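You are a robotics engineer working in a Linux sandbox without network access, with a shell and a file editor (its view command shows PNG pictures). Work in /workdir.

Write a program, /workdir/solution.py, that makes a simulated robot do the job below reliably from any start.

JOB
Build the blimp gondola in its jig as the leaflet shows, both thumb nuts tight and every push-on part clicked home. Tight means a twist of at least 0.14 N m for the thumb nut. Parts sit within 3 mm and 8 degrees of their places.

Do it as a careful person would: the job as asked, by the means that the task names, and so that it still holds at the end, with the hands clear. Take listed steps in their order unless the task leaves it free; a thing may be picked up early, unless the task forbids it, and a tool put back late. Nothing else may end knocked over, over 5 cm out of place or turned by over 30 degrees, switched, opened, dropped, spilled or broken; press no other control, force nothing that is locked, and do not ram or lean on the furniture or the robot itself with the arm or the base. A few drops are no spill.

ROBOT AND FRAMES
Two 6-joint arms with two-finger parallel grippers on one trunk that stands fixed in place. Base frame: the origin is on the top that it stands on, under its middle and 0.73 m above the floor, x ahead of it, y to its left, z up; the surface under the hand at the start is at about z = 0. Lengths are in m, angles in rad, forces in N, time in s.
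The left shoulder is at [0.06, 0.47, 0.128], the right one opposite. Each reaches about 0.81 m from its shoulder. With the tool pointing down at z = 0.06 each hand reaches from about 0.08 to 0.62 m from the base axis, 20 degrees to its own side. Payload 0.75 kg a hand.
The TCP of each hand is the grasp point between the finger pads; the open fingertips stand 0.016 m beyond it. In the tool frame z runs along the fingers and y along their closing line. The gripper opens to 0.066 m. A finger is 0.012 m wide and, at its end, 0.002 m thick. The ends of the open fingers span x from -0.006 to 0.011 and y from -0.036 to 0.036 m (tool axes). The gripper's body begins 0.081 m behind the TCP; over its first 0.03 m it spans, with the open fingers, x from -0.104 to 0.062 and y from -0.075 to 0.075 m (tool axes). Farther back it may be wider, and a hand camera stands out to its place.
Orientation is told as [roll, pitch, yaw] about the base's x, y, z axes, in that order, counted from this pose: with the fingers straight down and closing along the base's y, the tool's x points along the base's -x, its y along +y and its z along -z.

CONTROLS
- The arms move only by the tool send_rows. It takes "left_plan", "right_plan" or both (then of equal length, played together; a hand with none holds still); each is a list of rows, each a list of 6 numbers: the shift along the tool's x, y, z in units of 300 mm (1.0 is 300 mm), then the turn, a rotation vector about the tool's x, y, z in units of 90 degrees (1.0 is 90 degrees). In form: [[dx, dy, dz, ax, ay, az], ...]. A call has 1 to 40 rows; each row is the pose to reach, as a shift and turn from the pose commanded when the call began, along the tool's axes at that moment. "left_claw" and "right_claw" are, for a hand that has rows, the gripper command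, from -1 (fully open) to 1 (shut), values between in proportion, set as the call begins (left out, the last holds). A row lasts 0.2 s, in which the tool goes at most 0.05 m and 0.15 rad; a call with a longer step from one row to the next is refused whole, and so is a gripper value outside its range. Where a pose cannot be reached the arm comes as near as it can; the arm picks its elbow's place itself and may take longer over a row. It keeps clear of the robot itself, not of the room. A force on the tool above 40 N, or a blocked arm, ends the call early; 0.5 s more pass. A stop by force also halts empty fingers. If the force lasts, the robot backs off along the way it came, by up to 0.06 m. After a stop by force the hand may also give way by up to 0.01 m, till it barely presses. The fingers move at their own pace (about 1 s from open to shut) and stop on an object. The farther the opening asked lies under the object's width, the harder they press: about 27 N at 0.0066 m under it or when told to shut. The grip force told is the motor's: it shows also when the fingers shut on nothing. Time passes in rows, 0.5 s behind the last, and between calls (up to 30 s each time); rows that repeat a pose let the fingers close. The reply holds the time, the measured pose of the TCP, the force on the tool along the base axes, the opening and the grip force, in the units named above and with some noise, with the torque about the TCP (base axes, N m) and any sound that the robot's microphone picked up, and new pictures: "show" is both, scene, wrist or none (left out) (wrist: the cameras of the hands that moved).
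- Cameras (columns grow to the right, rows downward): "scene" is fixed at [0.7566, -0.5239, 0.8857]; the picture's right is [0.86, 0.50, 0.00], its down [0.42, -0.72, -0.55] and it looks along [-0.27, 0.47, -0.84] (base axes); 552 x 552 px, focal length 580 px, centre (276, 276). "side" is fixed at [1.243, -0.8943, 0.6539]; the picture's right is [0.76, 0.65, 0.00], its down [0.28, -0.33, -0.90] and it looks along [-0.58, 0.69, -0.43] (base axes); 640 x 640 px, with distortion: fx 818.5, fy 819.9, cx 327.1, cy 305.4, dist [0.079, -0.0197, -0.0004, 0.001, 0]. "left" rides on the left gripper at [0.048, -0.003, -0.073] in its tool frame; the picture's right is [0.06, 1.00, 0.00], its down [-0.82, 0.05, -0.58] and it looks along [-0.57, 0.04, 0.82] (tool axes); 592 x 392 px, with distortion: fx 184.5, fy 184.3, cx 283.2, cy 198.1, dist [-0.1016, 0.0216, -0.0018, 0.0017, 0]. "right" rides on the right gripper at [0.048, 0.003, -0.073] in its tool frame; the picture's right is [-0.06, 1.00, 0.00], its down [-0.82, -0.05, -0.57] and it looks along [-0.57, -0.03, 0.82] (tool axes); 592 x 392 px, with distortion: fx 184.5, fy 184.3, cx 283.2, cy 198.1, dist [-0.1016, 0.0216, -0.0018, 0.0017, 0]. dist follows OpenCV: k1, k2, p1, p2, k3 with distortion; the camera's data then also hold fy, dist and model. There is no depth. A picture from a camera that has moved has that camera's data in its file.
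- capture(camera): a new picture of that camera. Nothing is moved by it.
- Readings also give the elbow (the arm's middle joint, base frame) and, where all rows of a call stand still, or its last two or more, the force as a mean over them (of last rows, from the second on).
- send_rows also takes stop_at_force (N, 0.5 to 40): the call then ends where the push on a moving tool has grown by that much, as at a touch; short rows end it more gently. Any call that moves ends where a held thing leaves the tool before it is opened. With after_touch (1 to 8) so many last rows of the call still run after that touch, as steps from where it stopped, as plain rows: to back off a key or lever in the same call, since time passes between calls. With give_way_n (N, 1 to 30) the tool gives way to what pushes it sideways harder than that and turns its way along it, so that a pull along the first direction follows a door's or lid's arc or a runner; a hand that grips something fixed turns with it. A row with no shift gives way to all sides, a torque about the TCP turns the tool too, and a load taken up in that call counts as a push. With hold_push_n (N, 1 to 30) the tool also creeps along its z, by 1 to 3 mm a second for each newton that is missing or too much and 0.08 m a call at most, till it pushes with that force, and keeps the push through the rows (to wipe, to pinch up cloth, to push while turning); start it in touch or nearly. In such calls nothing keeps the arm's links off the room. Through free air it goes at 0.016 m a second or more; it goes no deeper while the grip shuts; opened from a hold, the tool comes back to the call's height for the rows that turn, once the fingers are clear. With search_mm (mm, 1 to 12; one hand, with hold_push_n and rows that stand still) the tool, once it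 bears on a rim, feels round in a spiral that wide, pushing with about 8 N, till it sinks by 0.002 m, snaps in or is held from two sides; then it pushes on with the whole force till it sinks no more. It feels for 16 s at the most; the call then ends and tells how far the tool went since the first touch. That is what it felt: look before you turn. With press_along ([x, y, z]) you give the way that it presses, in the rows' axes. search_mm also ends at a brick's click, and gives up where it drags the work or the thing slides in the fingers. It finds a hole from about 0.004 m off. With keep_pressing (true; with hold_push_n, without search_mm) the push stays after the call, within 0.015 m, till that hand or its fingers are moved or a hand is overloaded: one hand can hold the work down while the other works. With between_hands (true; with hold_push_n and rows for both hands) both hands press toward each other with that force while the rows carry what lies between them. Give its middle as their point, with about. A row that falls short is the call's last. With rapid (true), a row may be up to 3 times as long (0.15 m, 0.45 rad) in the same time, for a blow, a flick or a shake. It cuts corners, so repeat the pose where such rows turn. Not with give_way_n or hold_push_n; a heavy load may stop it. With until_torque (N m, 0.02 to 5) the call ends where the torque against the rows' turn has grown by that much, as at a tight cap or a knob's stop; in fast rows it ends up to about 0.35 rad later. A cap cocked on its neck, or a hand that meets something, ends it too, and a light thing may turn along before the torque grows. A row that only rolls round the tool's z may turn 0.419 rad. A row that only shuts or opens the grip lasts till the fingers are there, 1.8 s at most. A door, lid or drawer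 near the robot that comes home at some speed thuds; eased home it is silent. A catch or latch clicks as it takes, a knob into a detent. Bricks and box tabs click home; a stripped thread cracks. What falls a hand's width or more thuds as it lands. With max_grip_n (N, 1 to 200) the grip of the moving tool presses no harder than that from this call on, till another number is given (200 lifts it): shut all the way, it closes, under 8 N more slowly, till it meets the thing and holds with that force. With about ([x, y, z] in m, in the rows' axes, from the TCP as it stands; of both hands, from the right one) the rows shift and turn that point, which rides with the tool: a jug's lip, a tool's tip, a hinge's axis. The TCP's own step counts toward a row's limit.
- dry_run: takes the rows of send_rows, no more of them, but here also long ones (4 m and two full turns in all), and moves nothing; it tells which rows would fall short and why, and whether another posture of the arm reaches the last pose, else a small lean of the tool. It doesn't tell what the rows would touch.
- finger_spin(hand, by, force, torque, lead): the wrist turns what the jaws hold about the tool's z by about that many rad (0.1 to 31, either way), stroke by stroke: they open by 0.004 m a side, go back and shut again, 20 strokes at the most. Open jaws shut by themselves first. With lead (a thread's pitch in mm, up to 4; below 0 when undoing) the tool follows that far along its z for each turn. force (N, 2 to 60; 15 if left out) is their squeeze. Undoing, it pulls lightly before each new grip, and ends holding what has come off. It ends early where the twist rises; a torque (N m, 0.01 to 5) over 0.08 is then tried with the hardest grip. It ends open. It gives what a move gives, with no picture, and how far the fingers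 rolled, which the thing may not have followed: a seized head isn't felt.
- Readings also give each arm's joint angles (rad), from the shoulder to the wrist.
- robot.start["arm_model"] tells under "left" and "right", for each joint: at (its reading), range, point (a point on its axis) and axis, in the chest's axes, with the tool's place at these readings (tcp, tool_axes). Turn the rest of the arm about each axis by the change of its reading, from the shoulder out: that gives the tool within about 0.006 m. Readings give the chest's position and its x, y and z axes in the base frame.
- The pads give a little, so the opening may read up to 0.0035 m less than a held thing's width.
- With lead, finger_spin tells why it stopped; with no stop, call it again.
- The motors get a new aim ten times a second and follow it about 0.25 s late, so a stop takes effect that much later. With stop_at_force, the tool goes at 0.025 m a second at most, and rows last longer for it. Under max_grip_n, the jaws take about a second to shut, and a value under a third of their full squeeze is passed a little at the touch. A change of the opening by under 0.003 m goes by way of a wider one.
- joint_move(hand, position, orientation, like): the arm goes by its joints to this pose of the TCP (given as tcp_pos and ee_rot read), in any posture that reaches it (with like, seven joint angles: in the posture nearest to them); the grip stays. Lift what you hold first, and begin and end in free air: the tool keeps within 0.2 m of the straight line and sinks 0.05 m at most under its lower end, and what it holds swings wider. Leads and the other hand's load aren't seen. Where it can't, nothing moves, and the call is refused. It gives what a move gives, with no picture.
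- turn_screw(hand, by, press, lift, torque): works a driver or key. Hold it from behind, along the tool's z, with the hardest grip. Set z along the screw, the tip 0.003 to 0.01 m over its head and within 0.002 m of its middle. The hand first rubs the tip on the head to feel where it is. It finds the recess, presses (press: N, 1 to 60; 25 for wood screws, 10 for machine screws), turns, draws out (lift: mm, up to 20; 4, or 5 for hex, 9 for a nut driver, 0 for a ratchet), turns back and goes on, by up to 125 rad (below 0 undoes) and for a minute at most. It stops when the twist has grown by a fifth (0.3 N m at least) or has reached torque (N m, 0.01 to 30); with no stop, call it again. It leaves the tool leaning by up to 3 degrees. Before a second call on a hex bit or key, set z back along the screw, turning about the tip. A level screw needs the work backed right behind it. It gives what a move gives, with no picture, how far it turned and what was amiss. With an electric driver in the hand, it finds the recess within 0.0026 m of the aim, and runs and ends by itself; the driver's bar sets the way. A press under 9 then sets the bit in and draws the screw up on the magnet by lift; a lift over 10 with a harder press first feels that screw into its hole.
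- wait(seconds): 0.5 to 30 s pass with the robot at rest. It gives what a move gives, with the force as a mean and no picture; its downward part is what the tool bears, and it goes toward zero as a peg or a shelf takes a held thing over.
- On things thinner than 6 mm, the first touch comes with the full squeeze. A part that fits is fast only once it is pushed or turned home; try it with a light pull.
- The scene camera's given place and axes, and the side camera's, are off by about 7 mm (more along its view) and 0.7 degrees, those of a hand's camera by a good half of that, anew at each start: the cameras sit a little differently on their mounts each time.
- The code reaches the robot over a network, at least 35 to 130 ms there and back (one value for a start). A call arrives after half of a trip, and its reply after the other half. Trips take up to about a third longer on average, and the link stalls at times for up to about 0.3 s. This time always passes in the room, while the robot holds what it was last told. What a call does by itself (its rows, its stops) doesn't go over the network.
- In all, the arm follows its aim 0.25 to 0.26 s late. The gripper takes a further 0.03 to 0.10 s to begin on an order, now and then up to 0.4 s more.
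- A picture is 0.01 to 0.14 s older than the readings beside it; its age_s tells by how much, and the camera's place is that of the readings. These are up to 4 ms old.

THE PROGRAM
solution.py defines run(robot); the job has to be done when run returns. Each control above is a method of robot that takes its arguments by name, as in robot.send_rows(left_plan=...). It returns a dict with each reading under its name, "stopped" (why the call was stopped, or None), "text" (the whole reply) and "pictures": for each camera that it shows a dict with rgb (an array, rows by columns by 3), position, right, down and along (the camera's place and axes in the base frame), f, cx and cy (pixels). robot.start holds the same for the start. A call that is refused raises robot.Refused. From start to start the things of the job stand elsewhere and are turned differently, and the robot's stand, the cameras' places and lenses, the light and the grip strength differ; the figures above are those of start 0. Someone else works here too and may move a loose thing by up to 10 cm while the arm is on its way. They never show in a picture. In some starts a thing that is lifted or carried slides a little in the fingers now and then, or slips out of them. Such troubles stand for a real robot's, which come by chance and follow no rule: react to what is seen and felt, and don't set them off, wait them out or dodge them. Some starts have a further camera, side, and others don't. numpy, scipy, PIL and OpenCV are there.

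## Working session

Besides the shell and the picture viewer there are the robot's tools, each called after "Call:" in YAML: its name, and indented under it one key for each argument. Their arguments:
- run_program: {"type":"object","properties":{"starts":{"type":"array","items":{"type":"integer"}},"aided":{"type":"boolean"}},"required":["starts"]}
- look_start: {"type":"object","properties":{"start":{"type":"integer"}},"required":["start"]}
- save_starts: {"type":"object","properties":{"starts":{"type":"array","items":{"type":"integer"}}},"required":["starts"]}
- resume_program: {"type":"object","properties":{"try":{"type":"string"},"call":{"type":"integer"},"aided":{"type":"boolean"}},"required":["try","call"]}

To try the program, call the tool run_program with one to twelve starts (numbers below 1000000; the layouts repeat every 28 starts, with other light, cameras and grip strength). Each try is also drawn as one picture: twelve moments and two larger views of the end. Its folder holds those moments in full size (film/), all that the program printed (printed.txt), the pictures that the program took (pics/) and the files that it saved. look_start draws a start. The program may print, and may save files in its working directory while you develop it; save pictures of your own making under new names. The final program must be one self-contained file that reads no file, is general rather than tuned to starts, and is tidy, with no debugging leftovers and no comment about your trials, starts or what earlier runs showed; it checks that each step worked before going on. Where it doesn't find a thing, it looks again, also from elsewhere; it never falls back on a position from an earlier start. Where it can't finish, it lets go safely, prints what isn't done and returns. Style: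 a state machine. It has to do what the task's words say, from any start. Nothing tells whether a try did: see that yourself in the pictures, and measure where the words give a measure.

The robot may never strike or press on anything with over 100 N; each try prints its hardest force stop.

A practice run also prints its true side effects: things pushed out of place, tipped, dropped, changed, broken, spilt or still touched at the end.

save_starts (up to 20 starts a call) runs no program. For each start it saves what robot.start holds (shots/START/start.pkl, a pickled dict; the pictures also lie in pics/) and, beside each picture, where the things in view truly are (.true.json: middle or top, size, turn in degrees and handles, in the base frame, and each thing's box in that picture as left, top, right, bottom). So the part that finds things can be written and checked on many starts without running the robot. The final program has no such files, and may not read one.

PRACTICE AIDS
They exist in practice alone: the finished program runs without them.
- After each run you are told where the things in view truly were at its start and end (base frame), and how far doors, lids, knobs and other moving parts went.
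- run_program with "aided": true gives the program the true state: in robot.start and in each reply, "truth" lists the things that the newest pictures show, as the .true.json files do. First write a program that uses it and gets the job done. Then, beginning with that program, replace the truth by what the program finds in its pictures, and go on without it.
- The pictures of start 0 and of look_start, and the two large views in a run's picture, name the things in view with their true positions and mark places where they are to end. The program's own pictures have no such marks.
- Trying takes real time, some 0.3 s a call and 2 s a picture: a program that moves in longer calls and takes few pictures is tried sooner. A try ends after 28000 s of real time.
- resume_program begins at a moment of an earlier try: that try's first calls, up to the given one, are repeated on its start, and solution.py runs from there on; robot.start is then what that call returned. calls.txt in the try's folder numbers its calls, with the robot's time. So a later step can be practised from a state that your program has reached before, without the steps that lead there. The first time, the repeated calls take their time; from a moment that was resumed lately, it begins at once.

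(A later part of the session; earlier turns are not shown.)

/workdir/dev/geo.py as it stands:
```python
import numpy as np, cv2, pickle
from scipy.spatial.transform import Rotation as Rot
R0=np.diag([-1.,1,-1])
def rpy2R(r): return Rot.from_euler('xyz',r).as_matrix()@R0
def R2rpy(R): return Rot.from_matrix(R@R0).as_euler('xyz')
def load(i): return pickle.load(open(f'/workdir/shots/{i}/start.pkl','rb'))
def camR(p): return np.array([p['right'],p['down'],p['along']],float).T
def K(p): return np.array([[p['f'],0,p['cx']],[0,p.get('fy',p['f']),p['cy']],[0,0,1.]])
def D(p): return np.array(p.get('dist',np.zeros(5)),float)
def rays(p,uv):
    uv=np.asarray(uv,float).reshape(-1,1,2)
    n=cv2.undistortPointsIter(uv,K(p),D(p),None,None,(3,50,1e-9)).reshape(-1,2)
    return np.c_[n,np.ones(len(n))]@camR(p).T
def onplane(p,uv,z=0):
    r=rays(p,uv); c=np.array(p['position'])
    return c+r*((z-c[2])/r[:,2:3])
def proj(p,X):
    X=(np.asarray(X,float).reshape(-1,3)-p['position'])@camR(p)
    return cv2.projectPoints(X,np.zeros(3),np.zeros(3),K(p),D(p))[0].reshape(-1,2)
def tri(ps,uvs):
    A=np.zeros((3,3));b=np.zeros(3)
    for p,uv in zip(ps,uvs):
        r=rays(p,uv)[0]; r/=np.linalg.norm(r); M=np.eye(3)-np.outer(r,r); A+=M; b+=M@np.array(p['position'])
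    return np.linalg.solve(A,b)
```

View /workdir/dev/v/a.png

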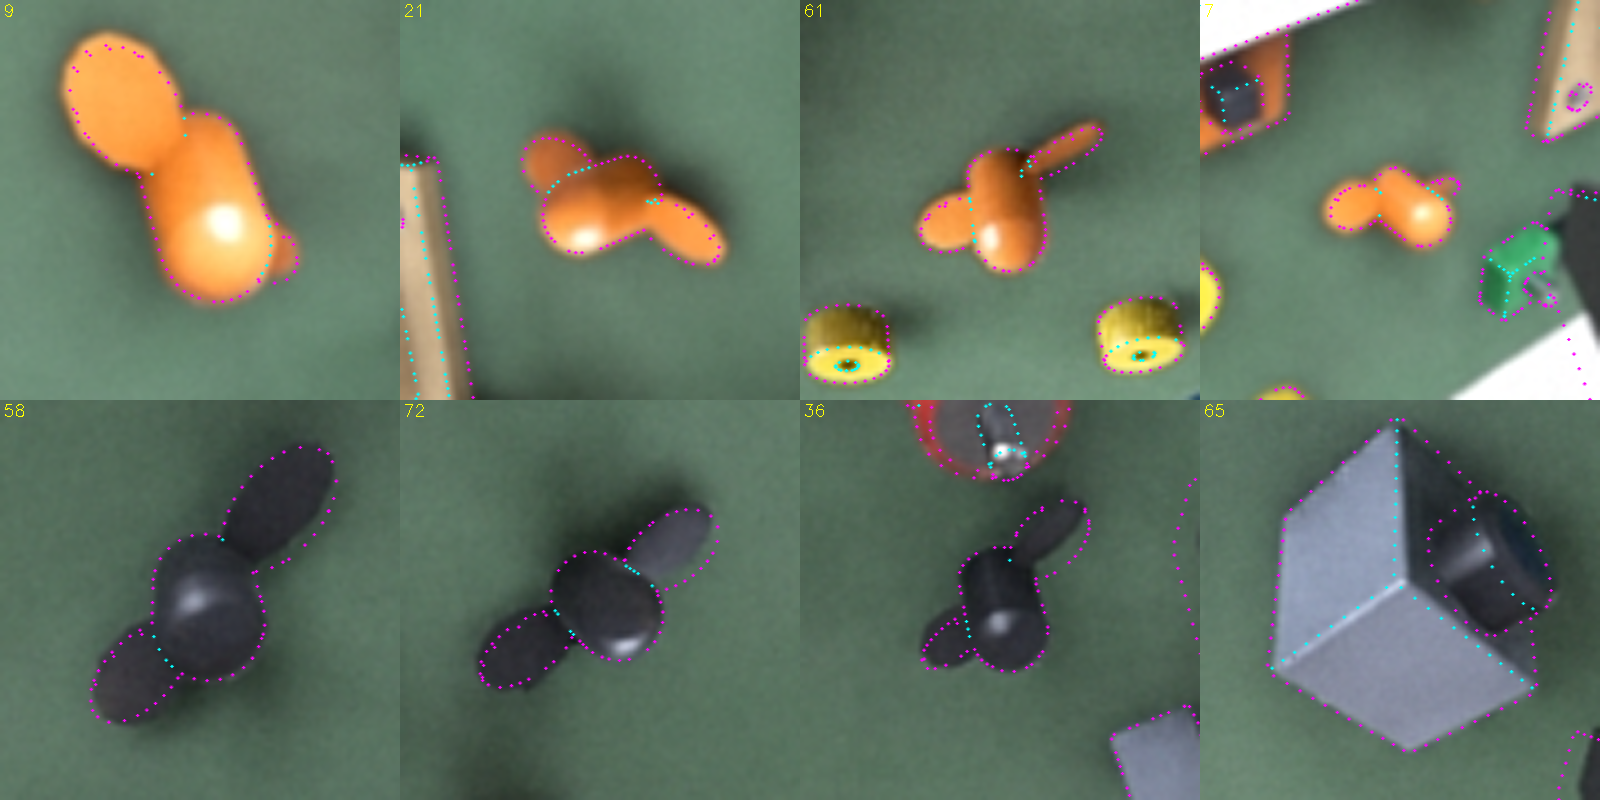

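```bash
cd /workdir; ls; ls src dev runs; wc -l src/* dev/*.py
```

```text
dev
pics
runs
shots
solution.py
src
start0
dev:
__pycache__
ba.bak
ba.pkl
ba.py
boot1.py
boot2.py
build.py
core.py
crops.py
geo.py
leafposes.pkl
lib0.py
mont.py
ov.py
planleaf.py
plansurvey.py
plansurvey2.py
survey.pkl
survey2.pkl
sv.py
truecam.py
v

runs:
003_start2
004_start0
005_start0
006_start2
007_start2
007_start3
007_start4

src:
_head.py
a_geometry.py
b_solids.py
c_shapes.py
d_vision.py
    8 src/_head.py
   83 src/a_geometry.py
   83 src/b_solids.py
   80 src/c_shapes.py
  163 src/d_vision.py
   63 dev/ba.py
   14 dev/boot1.py
   21 dev/boot2.py
    6 dev/build.py
  425 dev/core.py
   17 dev/crops.py
   24 dev/geo.py
   73 dev/lib0.py
   15 dev/mont.py
   21 dev/ov.py
   22 dev/planleaf.py
   44 dev/plansurvey.py
   21 dev/plansurvey2.py
   62 dev/sv.py
   18 dev/truecam.py
 1263 total
```

```bash
cd /workdir; cat src/_head.py src/a_geometry.py src/b_solids.py src/c_shapes.py
```

```text
"""Builds the blimp gondola in its jig."""

import itertools

import cv2
import numpy as np
from scipy.spatial import ConvexHull
from scipy.spatial.transform import Rotation
MM = 0.001
UP = np.array([0.0, 0.0, 1.0])
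TOOL_DOWN = np.diag([-1.0, 1.0, -1.0])


def unit(v):
    v = np.asarray(v, float)
    return v / np.maximum(np.linalg.norm(v, axis=-1, keepdims=True), 1e-12)


def wrap(angle):
    return (angle + np.pi) % (2 * np.pi) - np.pi


def turn(vector):
    """Rotation matrix of a rotation vector."""
    return cv2.Rodrigues(np.asarray(vector, float))[0]


def turn_of(matrix):
    """Rotation vector of a rotation matrix."""
    return Rotation.from_matrix(matrix[:3, :3]).as_rotvec()


def rot_x(a):
    c, s = np.cos(a), np.sin(a)
    return np.array([[1, 0, 0], [0, c, -s], [0, s, c]])


def rot_y(a):
    c, s = np.cos(a), np.sin(a)
    return np.array([[c, 0, s], [0, 1, 0], [-s, 0, c]])


def rot_z(a):
    c, s = np.cos(a), np.sin(a)
    return np.array([[c, -s, 0], [s, c, 0], [0, 0, 1]])


def frame(rotation=None, position=(0, 0, 0)):
    pose = np.eye(4)
    if rotation is not None:
        pose[:3, :3] = rotation
    pose[:3, 3] = position
    return pose


def flat(x, y, yaw=0.0, z=0.0):
    """Pose of something that stands upright."""
    return frame(rot_z(yaw), (x, y, z))


def inverse(pose):
    return frame(pose[:3, :3].T, -pose[:3, :3].T @ pose[:3, 3])


def apply(pose, points):
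    return np.asarray(points, float) @ pose[:3, :3].T + pose[:3, 3]


def shifted(pose, shift):
    return frame(pose[:3, :3], pose[:3, 3] + shift)


def raised(pose, height):
    return shifted(pose, UP * height)


def nudged(pose, twist):
    """The pose turned about its own origin and shifted; twist is (turn, shift) in base axes."""
    return frame(turn(twist[:3]) @ pose[:3, :3], pose[:3, 3] + twist[3:])


def twist_between(a, b):
    return np.r_[turn_of(b[:3, :3] @ a[:3, :3].T), b[:3, 3] - a[:3, 3]]


def yaw_of(pose):
    return np.arctan2(pose[1, 0], pose[0, 0])


def tilt_of(pose):
    return np.arccos(np.clip(pose[2, 2], -1, 1))
class Solid:
    """A convex body of one colour, given by its corners in mm, less any convex cuts."""

    def __init__(self, corners, colour=None, cuts=()):
        corners = np.asarray(corners, float) * MM
        hull = ConvexHull(corners)
        _, first, face = np.unique(np.round(hull.equations * [1e3, 1e3, 1e3, 1e5]) + 0.0, axis=0,
                                   return_index=True, return_inverse=True)
        face = face.ravel()
        self.normals, self.offsets = hull.equations[first, :3], hull.equations[first, 3]
        self.corners = corners[hull.vertices]
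        self.colour, self.cuts = colour, list(cuts)
        self.centre = (corners.min(0) + corners.max(0)) / 2
        self.radius = np.linalg.norm(corners - self.centre, axis=1).max()
        rows = []
        for i, others in enumerate(hull.neighbors):
            for k, j in enumerate(others):
                if j > i and face[i] != face[j]:
                    a, b = corners[np.delete(hull.simplices[i], k)]
                    count = max(1, round(np.linalg.norm(b - a) / 0.002))
                    for share in (np.arange(count) + 0.5) / count:
                        rows.append(np.r_[a + (b - a) * share, unit(b - a),
                                          self.normals[face[i]], self.normals[face[j]]])
        self.edges = np.array(rows)

    def span(self, origin, rays, shrink):
        """Where each ray enters and leaves the uncut body, and through which faces."""
        slope = rays @ self.normals.T
        slope[np.abs(slope) < 1e-9] = 1e-9
        reach = -(self.normals @ origin + self.offsets + shrink) / slope
        near, far = np.where(slope < 0, reach, -np.inf), np.where(slope > 0, reach, np.inf)
        i, j, rows = near.argmax(1), far.argmin(1), np.arange(len(rays))
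        return near[rows, i], far[rows, j], i, j

    def hit(self, origin, rays):
        """Distance and surface normal at which each ray meets the body."""
        near, far, face, _ = self.span(origin, rays, 3e-5)
        normal = self.normals[face]
        for cut in self.cuts:
            start, end, _, face = cut.span(origin, rays, -3e-5)
            inside = (start <= near) & (near < end)
            near = np.where(inside, end, near)
            normal[inside] = -cut.normals[face[inside]]
        return np.where((near < far) & (near > 0), near, np.inf), normal


def box(xs, ys, zs, colour=None, cuts=()):
    return Solid(list(itertools.product(xs, ys, zs)), colour, cuts)


def lathe(profile, colour=None, at=(0, 0), cuts=()):
    """A round body about a vertical axis from (radius, height) pairs."""
    sides = 24 if max(r for r, _ in profile) < 15 else 48
    angles = np.arange(sides) * 2 * np.pi / sides
    grow = 2 / (1 + np.cos(np.pi / sides))
    return Solid([(at[0] + r * grow * np.cos(a), at[1] + r * grow * np.sin(a), z)
                  for r, z in profile for a in angles], colour, cuts)


def rod(radius, zs, colour=None, at=(0, 0), cuts=()):
    return lathe([(radius, z) for z in zs], colour, at, cuts)


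class Shape:
    """Solids that make up one thing, with points along all their edges."""

    def __init__(self, *solids):
        self.solids = solids
        bodies = [(body, body is not solid) for solid in solids for body in [solid] + solid.cuts]
        edges = np.vstack([body.edges for body, _ in bodies])
        self.points, self.tangents, self.side_a, self.side_b = np.hsplit(edges, 4)
        self.hollow = np.concatenate([np.full(len(body.edges), cut) for body, cut in bodies])
        self.sharp = (self.side_a * self.side_b).sum(1) < 0.8
        corners = np.vstack([solid.corners for solid in solids])
        self.low, self.high = corners.min(0), corners.max(0)
        self.centre = (self.low + self.high) / 2
        self.radius = np.linalg.norm(corners - self.centre, axis=1).max()

    def outline(self, eye):
        """Indices of the edge points that may show as an edge from this place."""
        sight = eye - self.points
        a, b = (self.side_a * sight).sum(1) > 0, (self.side_b * sight).sum(1) > 0
        return np.flatnonzero(np.where(self.hollow, self.sharp, (a != b) | (self.sharp & a)))
COLOURS = {
    "mat": (85, 120, 92), "unknown": (90, 90, 90), "finger": (42, 42, 46), "wood": (175, 145, 108),
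    "white": (205, 205, 212), "black": (48, 48, 56), "steel": (135, 135, 138), "orange": (225, 115, 40),
    "yellow": (225, 200, 45), "brass": (120, 100, 30), "purple": (95, 55, 165), "board": (28, 105, 62),
    "green": (32, 130, 72), "red": (170, 42, 42), "pink": (215, 95, 170), "blue": (35, 90, 190),
    "grey": (115, 120, 140),
}
PIXEL_SHIFT = 0.5
GAMMA = 1.0

SIDES = (-1, 1)


def pod(colour):
    return Shape(rod(12, (0, 14), colour), rod(9, (14, 31), colour), rod(7.5, (31, 31.5), "steel"),
                 rod(2, (31.5, 41), "steel"))


def propeller(colour, hand):
    return Shape(lathe([(7, 0), (7, 15), (6.3, 18), (4.4, 20.5), (1.5, 22)], colour),
                 *[Solid([(5.5 * np.sin(a) * 0.94 + d * 0.34 * s * hand, s * (14.5 + 9 * np.cos(a)), 5 - hand * s * 5.5 * np.sin(a) * 0.34 + d)
                          for a in np.arange(16) * np.pi / 8 for d in (-0.5, 0.5)], colour) for s in SIDES])


SHAPES = {
    "jig": Shape(
        box((-120, 120), (-50, 50), (0, 8), "wood"), box((24, 56), (-115, 115), (0, 8), "wood"),
        Solid([(x, y, z) for x, y in ((104, -22), (104, 22), (118, 0)) for z in (8, 8.2)], "orange"),
        *[box((29, 51), (s * 89, s * 111), (8, 29), "wood") for s in SIDES],
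        *[box(xs, (s * 29, s * 37), (8, 18), "wood") for s in SIDES for xs in ((-89, -59), (59, 89))],
        *[box(xs, (s * 20, s * 29), (8, 18), "wood") for s in SIDES for xs in ((-89, -81), (81, 89))],
        *[rod(4, (8, 9.5), "steel", (e * 108, s * 40)) for s in SIDES for e in SIDES]),
    "hull": Shape(
        box((-80, 80), (-28, 28), (0, 30), "white", [
            box((-55.5, 7.5), (-17.5, 17.5), (20, 30)), box((33.6, 46.4), (-28, 28), (22, 30)),
            *[rod(7.3, (12, 30), at=(66, s * 13)) for s in SIDES]]),
        box((-116, -80), (-12, 12), (0, 24), "white", [box((-111, -88), (-3, 3), (10, 24))]),
        box((80, 106), (-15, 15), (0, 18), "orange"), box((90, 98), (-4, 4), (18, 26), "black"),
        *[rod(2.5, (30, 57), "steel", (x, 0)) for x in (-66, 18)]),
    "battery": Shape(box((-31, 31), (-17, 17), (0, 20), "purple"), box((-14, 14), (-15, 15), (20, 20.1), "white")),
    "slug": Shape(lathe([(6, 0), (7, 1), (7, 29), (6, 30)], "brass")),
    "spacer": Shape(rod(7, (0, 16), "black", cuts=[rod(3.2, (0, 16))])),
    "nut": Shape(rod(11, (0, 12), "yellow", cuts=[rod(3, (0, 12))])),
    "board": Shape(
        box((-54, 54), (-25, 25), (0, 2), "board", [rod(3.5, (0, 2), at=(s * 42, 0)) for s in SIDES]),
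        *[box((-26, 26), (s * 20, s * 25), (2, 9), "black") for s in SIDES],
        box((12, 16), (-8, 8), (2, 10), "blue"), box((-16, -12), (-8, 8), (2, 10), "pink"),
        box((-52, -44), (14, 23), (2, 5), "white"), box((44, 52), (-23, -14), (2, 5), "steel"),
        *[box((e * x, e * (x + 2.5)), (s * 16, s * 20), (2, 2.6), "black")
          for x in (30.75, 35.75) for s in SIDES for e in SIDES]),
    "boom": Shape(
        box((-6, 6), (-88, 88), (0, 12), "black"),
        *[box((-9, 9), (s * 29, s * 34), (0, 14), "black") for s in SIDES],
        box((-12, 12), (88, 112), (0, 12), "red"), box((-12, 12), (-112, -88), (0, 12), "green"),
        *[rod(4, (12, 22), "steel", (0, s * 100)) for s in SIDES]),
    "duct": Shape(rod(29, (0, 27), "white", cuts=[rod(27, (0, 27))]),
                  rod(13, (0, 8), "white", cuts=[rod(9.4, (0, 8))])),
    "red pod": pod("red"), "green pod": pod("green"),
    "orange propeller": propeller("orange", 1), "black propeller": propeller("black", -1),
    "gyro": Shape(box((-8, 8), (-13, 13), (0, 22), "pink")),
    "radio": Shape(box((-8, 8), (-13, 13), (0, 22), "blue")),
    "camera": Shape(box((-10, 10), (-12, 12), (0, 26), "grey"),
                    Solid([(x, 7 * np.cos(a), 17 + 7 * np.sin(a)) for x in (10, 16)
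                           for a in np.arange(24) * np.pi / 12], "black")),
    "fin": Shape(Solid([(x, y, z) for x, z in ((-14, 0), (14, 0), (-32, 50), (-14, 50)) for y in (-2.5, 2.5)], "red")),
    "stand": Shape(box((-28, 28), (-25, 25), (0, 18), "wood")),
}


def finger(side):
    """A finger in the tool's axes, with its tip's inner face at y = 0."""
    def slab(*levels):
        return [(x, side * y, z) for z, xs, ys in levels for x in xs for y in ys]

    return Shape(Solid(slab((16, (-3, 7), (0, 1.5)), (-30, (-23, 22), (4.5, 22))), "finger"),
                 Solid(slab((-24, (-21, 22), (4, 19)), (-32, (-26, 29), (4.5, 25)), (-44, (-29, 30), (5.5, 28)),
                            (-66, (-21, 24), (7, 28))), "unknown"))


FINGERS = [finger(side) for side in SIDES]
```

```bash
cd /workdir; cat src/d_vision.py; cat dev/lib0.py; cat dev/build.py
```

```text
def tint(rgb):
    """Brightness and two colour ratios on a log scale, so that differences don't depend on the light."""
    r, g, b = np.moveaxis(np.log(np.asarray(rgb, np.float32) + 12), -1, 0)
    return np.stack([(r + g + b) * (0.55 / 3), r - g, b - g], -1)


PALETTE = list(COLOURS)
TINTS = tint([COLOURS[name] for name in PALETTE])


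class View:
    """One picture with its lens."""

    def __init__(self, picture):
        self.rgb = np.asarray(picture["rgb"], np.float32)
        self.size = np.array(self.rgb.shape[1::-1])
        self.focal = np.array([picture["f"], picture.get("fy", picture["f"])], float)
        self.middle = np.array([picture["cx"], picture["cy"]], float) - PIXEL_SHIFT
        self.dist = np.array(picture.get("dist", np.zeros(5)), float)
        u, _, vt = np.linalg.svd(np.array([picture["right"], picture["down"], picture["along"]], float).T)
        self.told = frame(u @ vt, picture["position"])
        self.softened = {}

    def project(self, camera, points):
        local = (points - camera[:3, 3]) @ camera[:3, :3]
        depth = np.maximum(local[..., 2], 1e-4)
        x, y = local[..., 0] / depth, local[..., 1] / depth
        k1, k2, p1, p2, k3 = self.dist
        r2 = np.minimum(x * x + y * y, 9.0 if self.focal[0] < 300 else 1.0)
        gain = 1 + r2 * (k1 + r2 * (k2 + r2 * k3))
        return np.stack([x * gain + 2 * p1 * x * y + p2 * (r2 + 2 * x * x),
                         y * gain + 2 * p2 * x * y + p1 * (r2 + 2 * y * y)], -1) * self.focal + self.middle

    def slopes(self, camera, points):
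        """Pixels, and pixels per metre along each base axis."""
        pixels = self.project(camera, points[:, None] + np.vstack([np.zeros(3), np.eye(3) * 1e-5]))
        return pixels[:, 0], (pixels[:, 1:] - pixels[:, :1]) / 1e-5

    def rays(self, camera, pixels):
        lens = np.array([[self.focal[0], 0, self.middle[0]], [0, self.focal[1], self.middle[1]], [0, 0, 1]])
        plain = cv2.undistortPointsIter(np.asarray(pixels, float).reshape(-1, 1, 2), lens, self.dist,
                                        None, None, (3, 40, 1e-6)).reshape(-1, 2)
        return unit(np.c_[plain, np.ones(len(plain))] @ camera[:3, :3].T)

    def inside(self, pixels, margin=0):
        return ((pixels >= margin) & (pixels <= self.size - 1 - margin)).all(-1)

    def tints(self, blur):
        if blur not in self.softened:
            self.softened[blur] = tint(cv2.GaussianBlur(self.rgb, (0, 0), blur))
        return self.softened[blur]


def sample(image, pixels):
    """Values of an image at a two-dimensional array of pixel places."""
    return cv2.remap(image, pixels.astype(np.float32), None, cv2.INTER_LINEAR, borderMode=cv2.BORDER_REPLICATE)


def cast(bodies, eye, rays):
    """Distance, normal, colour and body of what each ray meets first; the table is body -1."""
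    depth = np.where(rays[:, 2] < -1e-3, -eye[2] / np.minimum(rays[:, 2], -1e-3), 9.0)
    normal = np.tile(UP, (len(rays), 1))
    colour, owner = np.zeros(len(rays), int), np.full(len(rays), -1)

    def toward(centre, radius, directions):
        along = directions @ centre
        return np.flatnonzero((centre @ centre - along * along < radius * radius) & (along > -radius))

    for index, (shape, pose) in enumerate(bodies):
        near = toward(apply(pose, shape.centre) - eye, shape.radius, rays)
        if not len(near):
            continue
        origin, local = (eye - pose[:3, 3]) @ pose[:3, :3], rays[near] @ pose[:3, :3]
        for solid in shape.solids:
            some = toward(solid.centre - origin, solid.radius, local)
            if len(some):
                reach, facing = solid.hit(origin, local[some])
                first = reach < depth[near[some]]
                rows = near[some[first]]
                depth[rows], normal[rows] = reach[first], facing[first] @ pose[:3, :3].T
                colour[rows], owner[rows] = PALETTE.index(solid.colour), index
    return depth, normal, colour, owner


class Edges:
    """Points on the edges that some of the bodies should show in a view, with the contrast to expect."""

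    def __init__(self, view, camera, bodies, wanted, spacing=4.0, gap=1.2):
        eye = camera[:3, 3]
        rows = [np.zeros((0, 11))]
        for index in wanted:
            shape, pose = bodies[index]
            some = shape.outline((eye - pose[:3, 3]) @ pose[:3, :3])
            rows.append(np.c_[np.full(len(some), index), some, shape.points[some],
                              apply(pose, shape.points[some]), shape.tangents[some] @ pose[:3, :3].T])
        rows = np.vstack(rows)
        rows = rows[view.inside(view.project(camera, rows[:, 5:8]), 5)]
        pixels, slopes = view.slopes(camera, rows[:, 5:8])
        along = unit(np.einsum("nij,ni->nj", slopes, rows[:, 8:]))
        across = np.c_[-along[:, 1], along[:, 0]]
        sight = rows[:, 5:8] - eye
        aside = unit(np.cross(rows[:, 8:], sight))
        aside *= (gap / (np.einsum("nij,ni,nj->n", slopes, aside, across) + 1e-9))[:, None]
        cell = np.c_[np.floor(pixels / spacing), np.floor(np.arctan2(*along.T) % np.pi / 0.8), rows[:, 0],
                     np.floor(np.linalg.norm(sight, axis=1) / 0.02)]
        keep = np.unique(cell @ [1, 1e3, 1e6, 1e7, 1e9], return_index=True)[1]
        depth = cast(bodies, eye, unit(sight[keep]))[0]
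        keep = keep[depth > np.linalg.norm(sight[keep], axis=1) - 0.0007]
        both = cast(bodies, eye, unit(np.vstack([sight[keep] - aside[keep], sight[keep] + aside[keep]])))
        depth, normal, colour, owner = (values.reshape(2, len(keep), *values.shape[1:]) for values in both)
        step = np.abs(np.einsum("ni,ni->n", normal[0], unit(sight[keep] + aside[keep]) * depth[1][:, None]
                                - unit(sight[keep] - aside[keep]) * depth[0][:, None]))
        real = (colour[0] != colour[1]) | ((normal[0] * normal[1]).sum(1) < 0.85) | (step > 0.002)
        real &= (owner == rows[keep, 0]).any(0) & (colour != PALETTE.index("unknown")).all(0)
        keep = keep[real]
        self.body, self.number = rows[keep, 0].astype(int), rows[keep, 1].astype(int)
        self.local, self.pixels, self.across = rows[keep, 2:5], pixels[keep], across[keep]
        self.colours = colour[:, real].T
        self.contrast = TINTS[self.colours[:, 1]] - TINTS[self.colours[:, 0]]
        self.clear = np.linalg.norm(self.contrast, axis=1) > 0.2

    def __len__(self):
        return len(self.body)

    def places(self, poses):
        """The points in the base frame, given the pose of each body."""
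        poses = np.asarray(poses)[self.body]
        return np.einsum("nij,nj->ni", poses[:, :3, :3], self.local) + poses[:, :3, 3]


def likeness(change, contrast):
    """1 where a change of tint is the expected one, 0 where there is none, below 0 where it is reversed."""
    return 2 * (change * contrast).sum(-1) / ((change ** 2).sum(-1) + (contrast ** 2).sum(-1) + 1e-6)


def agreement(view, edges, pixels, blur, rows):
    """How well the picture shows the expected contrast at each of several sets of pixel places."""
    image, reach = view.tints(blur), edges.across[rows] * (0.8 + blur)
    return likeness(sample(image, pixels + reach) - sample(image, pixels - reach), edges.contrast[rows])


def find_edges(view, edges, pixels, reach):
    """Offset across each edge at which the picture shows it, and how surely (0 to 1)."""
    steps = np.arange(-reach - 2, reach + 2.01, 0.5)
    line = pixels[:, None] + steps[:, None] * edges.across[:, None]
    along = edges.across[:, None, ::-1] * [1, -1]
    profile = sum(sample(view.rgb, line + k * along) for k in (-1.0, 0.0, 1.0)) / 3
    tints = tint(profile)
    change = tints[:, 8:] - tints[:, :-8]
    size = (change ** 2).sum(-1)
    quality = np.where(edges.clear[:, None], np.maximum(likeness(change, edges.contrast[:, None]), 0),
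                       0.5 * size / (size + 0.01))
    light = (profile / 255) ** GAMMA
    rise = unit(light[:, 8:] - light[:, :-8])
    rate = light[:, 3:] - light[:, :-3]
    rate = (rate[:, 1:] + rate[:, :-1]) / 2
    before, at, after = (np.einsum("nsc,nsc->ns", rate[:, k:k + rise.shape[1]], rise) for k in (1, 2, 3))
    offsets = steps[4:-4] + 0.25 * np.clip((before - after) / np.minimum(before - 2 * at + after, -1e-9), -1, 1)
    crisp = np.linalg.norm(profile[:, 6:-2] - profile[:, 2:-6], axis=-1)
    quality = quality * ((at >= before) & (at > after)) * crisp ** 2 / (crisp ** 2 + 64)
    best = (quality * np.exp(-0.7 * (offsets / reach) ** 2)).argmax(1)
    rows = np.arange(len(best))
    return offsets[rows, best], quality[rows, best]
import numpy as np, cv2, pickle, os
from scipy.spatial.transform import Rotation as Rot
from geo import *
def Rz(a): return Rot.from_euler('z',a).as_matrix()
def Ry(a): return Rot.from_euler('y',a).as_matrix()
def Rx(a): return Rot.from_euler('x',a).as_matrix()
def rv(R): return Rot.from_matrix(R).as_rotvec()
def ex(v): return Rot.from_rotvec(v).as_matrix()
class Bot:
    def __init__(s,robot):
        s.r=robot; s.last=robot.start; s.log=[]
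        s.cmd={h:s.pose(h) for h in('left','right')}
    def pose(s,h): return np.array(s.last[h+'_tcp_pos']),rpy2R(s.last[h+'_ee_rot'])
    def note(s,rep,tag=''):
        s.last=rep; s.log.append((tag,{h:(p.copy(),R.copy()) for h,(p,R) in s.cmd.items()},rep)); return rep
    def save(s): pickle.dump(s.log,open('log.pkl','wb'))
    def rows(s,h,poses,tag='',claw=None,**kw):
        p0,Q=s.cmd[h]
        plan=[list(Q.T@(p-p0)/0.3)+list(rv(Q.T@R)/(np.pi/2)) for p,R in poses]
        kw[h+'_plan']=[[float(x) for x in r] for r in plan]
        if claw is not None: kw[h+'_claw']=claw
        rep=s.r.send_rows(**kw)
        s.cmd[h]=poses[-1]
        s.note(rep,tag)
        if rep['stopped']:
            print('STOP',tag,rep['stopped']); s.cmd[h]=s.pose(h)
        return rep
    def go(s,h,p,R,tag='',step=0.04,turn=0.13,hold=1,**kw):
        p=np.array(p,float)
        while True:
            p0,Q=s.cmd[h]; w=rv(Q.T@R)
            n=max(1,int(np.ceil(max(np.linalg.norm(p-p0)/step,np.linalg.norm(w)/turn))))
            m=n if (n+hold<=40 and np.linalg.norm(w)<1.55) else min(n-1,30,max(1,int(n*1.5/max(np.linalg.norm(w),1e-9))))
            ps=[(p0+(p-p0)*k/n,Q@ex(w*k/n)) for k in range(1,m+1)]
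            if m==n: return s.rows(h,ps+[ps[-1]]*hold,tag,**kw)
            rep=s.rows(h,ps,tag,**{k:v for k,v in kw.items() if k!='show'})
            if rep['stopped']: return rep
SH={'left':np.array([0.06,0.47,0.128]),'right':np.array([0.06,-0.47,0.128])}
SG={'left':-1.,'right':1.}
L1=np.hypot(0.0595,0.3);A1=np.arctan2(0.0595,0.3);L2=0.3;L3=0.1998
LO=np.array([-3.05,-1.815,0.035,-3.05,-1.83,-3.05]);HI=np.array([3.05,1.2217,3.1,3.05,2.199,3.05])
def fk(h,q):
    s=SG[h];R=Rz(s*q[0])@Ry(q[1]);e=SH[h]+R@[0.0595,0,0.3];R=R@Ry(q[2]);w=e+R@[0,0,L2]
    R=R@Rz(s*q[3])@Ry(q[4])@Rz(s*q[5]);return w+R[:,2]*L3,R,e,w
def ik(h,p,R):
    s=SG[h];w=np.array(p)-R[:,2]*L3-SH[h];d=np.linalg.norm(w)
    if d>L1+L2: return None
    az=np.arctan2(w[1],w[0]);el=np.arctan2(np.hypot(w[0],w[1]),w[2])
    a=np.arccos((L1*L1+d*d-L2*L2)/(2*L1*d));b=np.arccos((L2*L2+d*d-L1*L1)/(2*L2*d))
    q2=el-a-A1;q3=el+b-q2
    M=(Rz(az)@Ry(q2+q3)).T@R
    return np.array([s*az,q2,q3,s*np.arctan2(M[1,2],M[0,2]),np.arccos(M[2,2]),s*np.arctan2(M[2,1],-M[2,0])])
def ok(q,m=0.03): return q is not None and (q>LO+m).all() and (q<HI-m).all()
def qof(h,rep):
    a=rep[h+'_joint angles']; return np.array([a[0],a[1],a[3],a[4],a[5],a[6]])
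def jpath(h,qs,step=0.04,turn=0.13):
    out=[]
    for a,b in zip(qs,qs[1:]):
        n=1
        while True:
            P=[fk(h,a+(b-a)*k/n)[:2] for k in range(n+1)]
            if all(np.linalg.norm(x[0]-y[0])<step and np.linalg.norm(rv(x[1].T@y[1]))<turn for x,y in zip(P,P[1:])): break
            n+=1+n//6
        out+=P[1:]
    return out
def play(b,h,P,tag='',hold=1,**kw):
    P=P+[P[-1]]*hold
    while P:
        Q=b.cmd[h][1];m=0
        while m<min(len(P),40) and np.linalg.norm(rv(Q.T@P[m][1]))<2.9: m+=1
        r=b.rows(h,P[:m],tag,**(kw if m==len(P) else {k:v for k,v in kw.items() if k!='show'}));P=P[m:]
        if r['stopped']: break
    return r
import glob,sys
HEAD=open('/workdir/src/_head.py').read()
def text(upto='z'):
    return HEAD+''.join('\n\n'+open(f).read() for f in sorted(glob.glob('/workdir/src/[a-z]_*.py')) if f.split('/')[-1][0]<=upto)
def make(upto='z',path='/workdir/dev/core.py'): open(path,'w').write(text(upto))
if __name__=='__main__': make(*sys.argv[1:])
```

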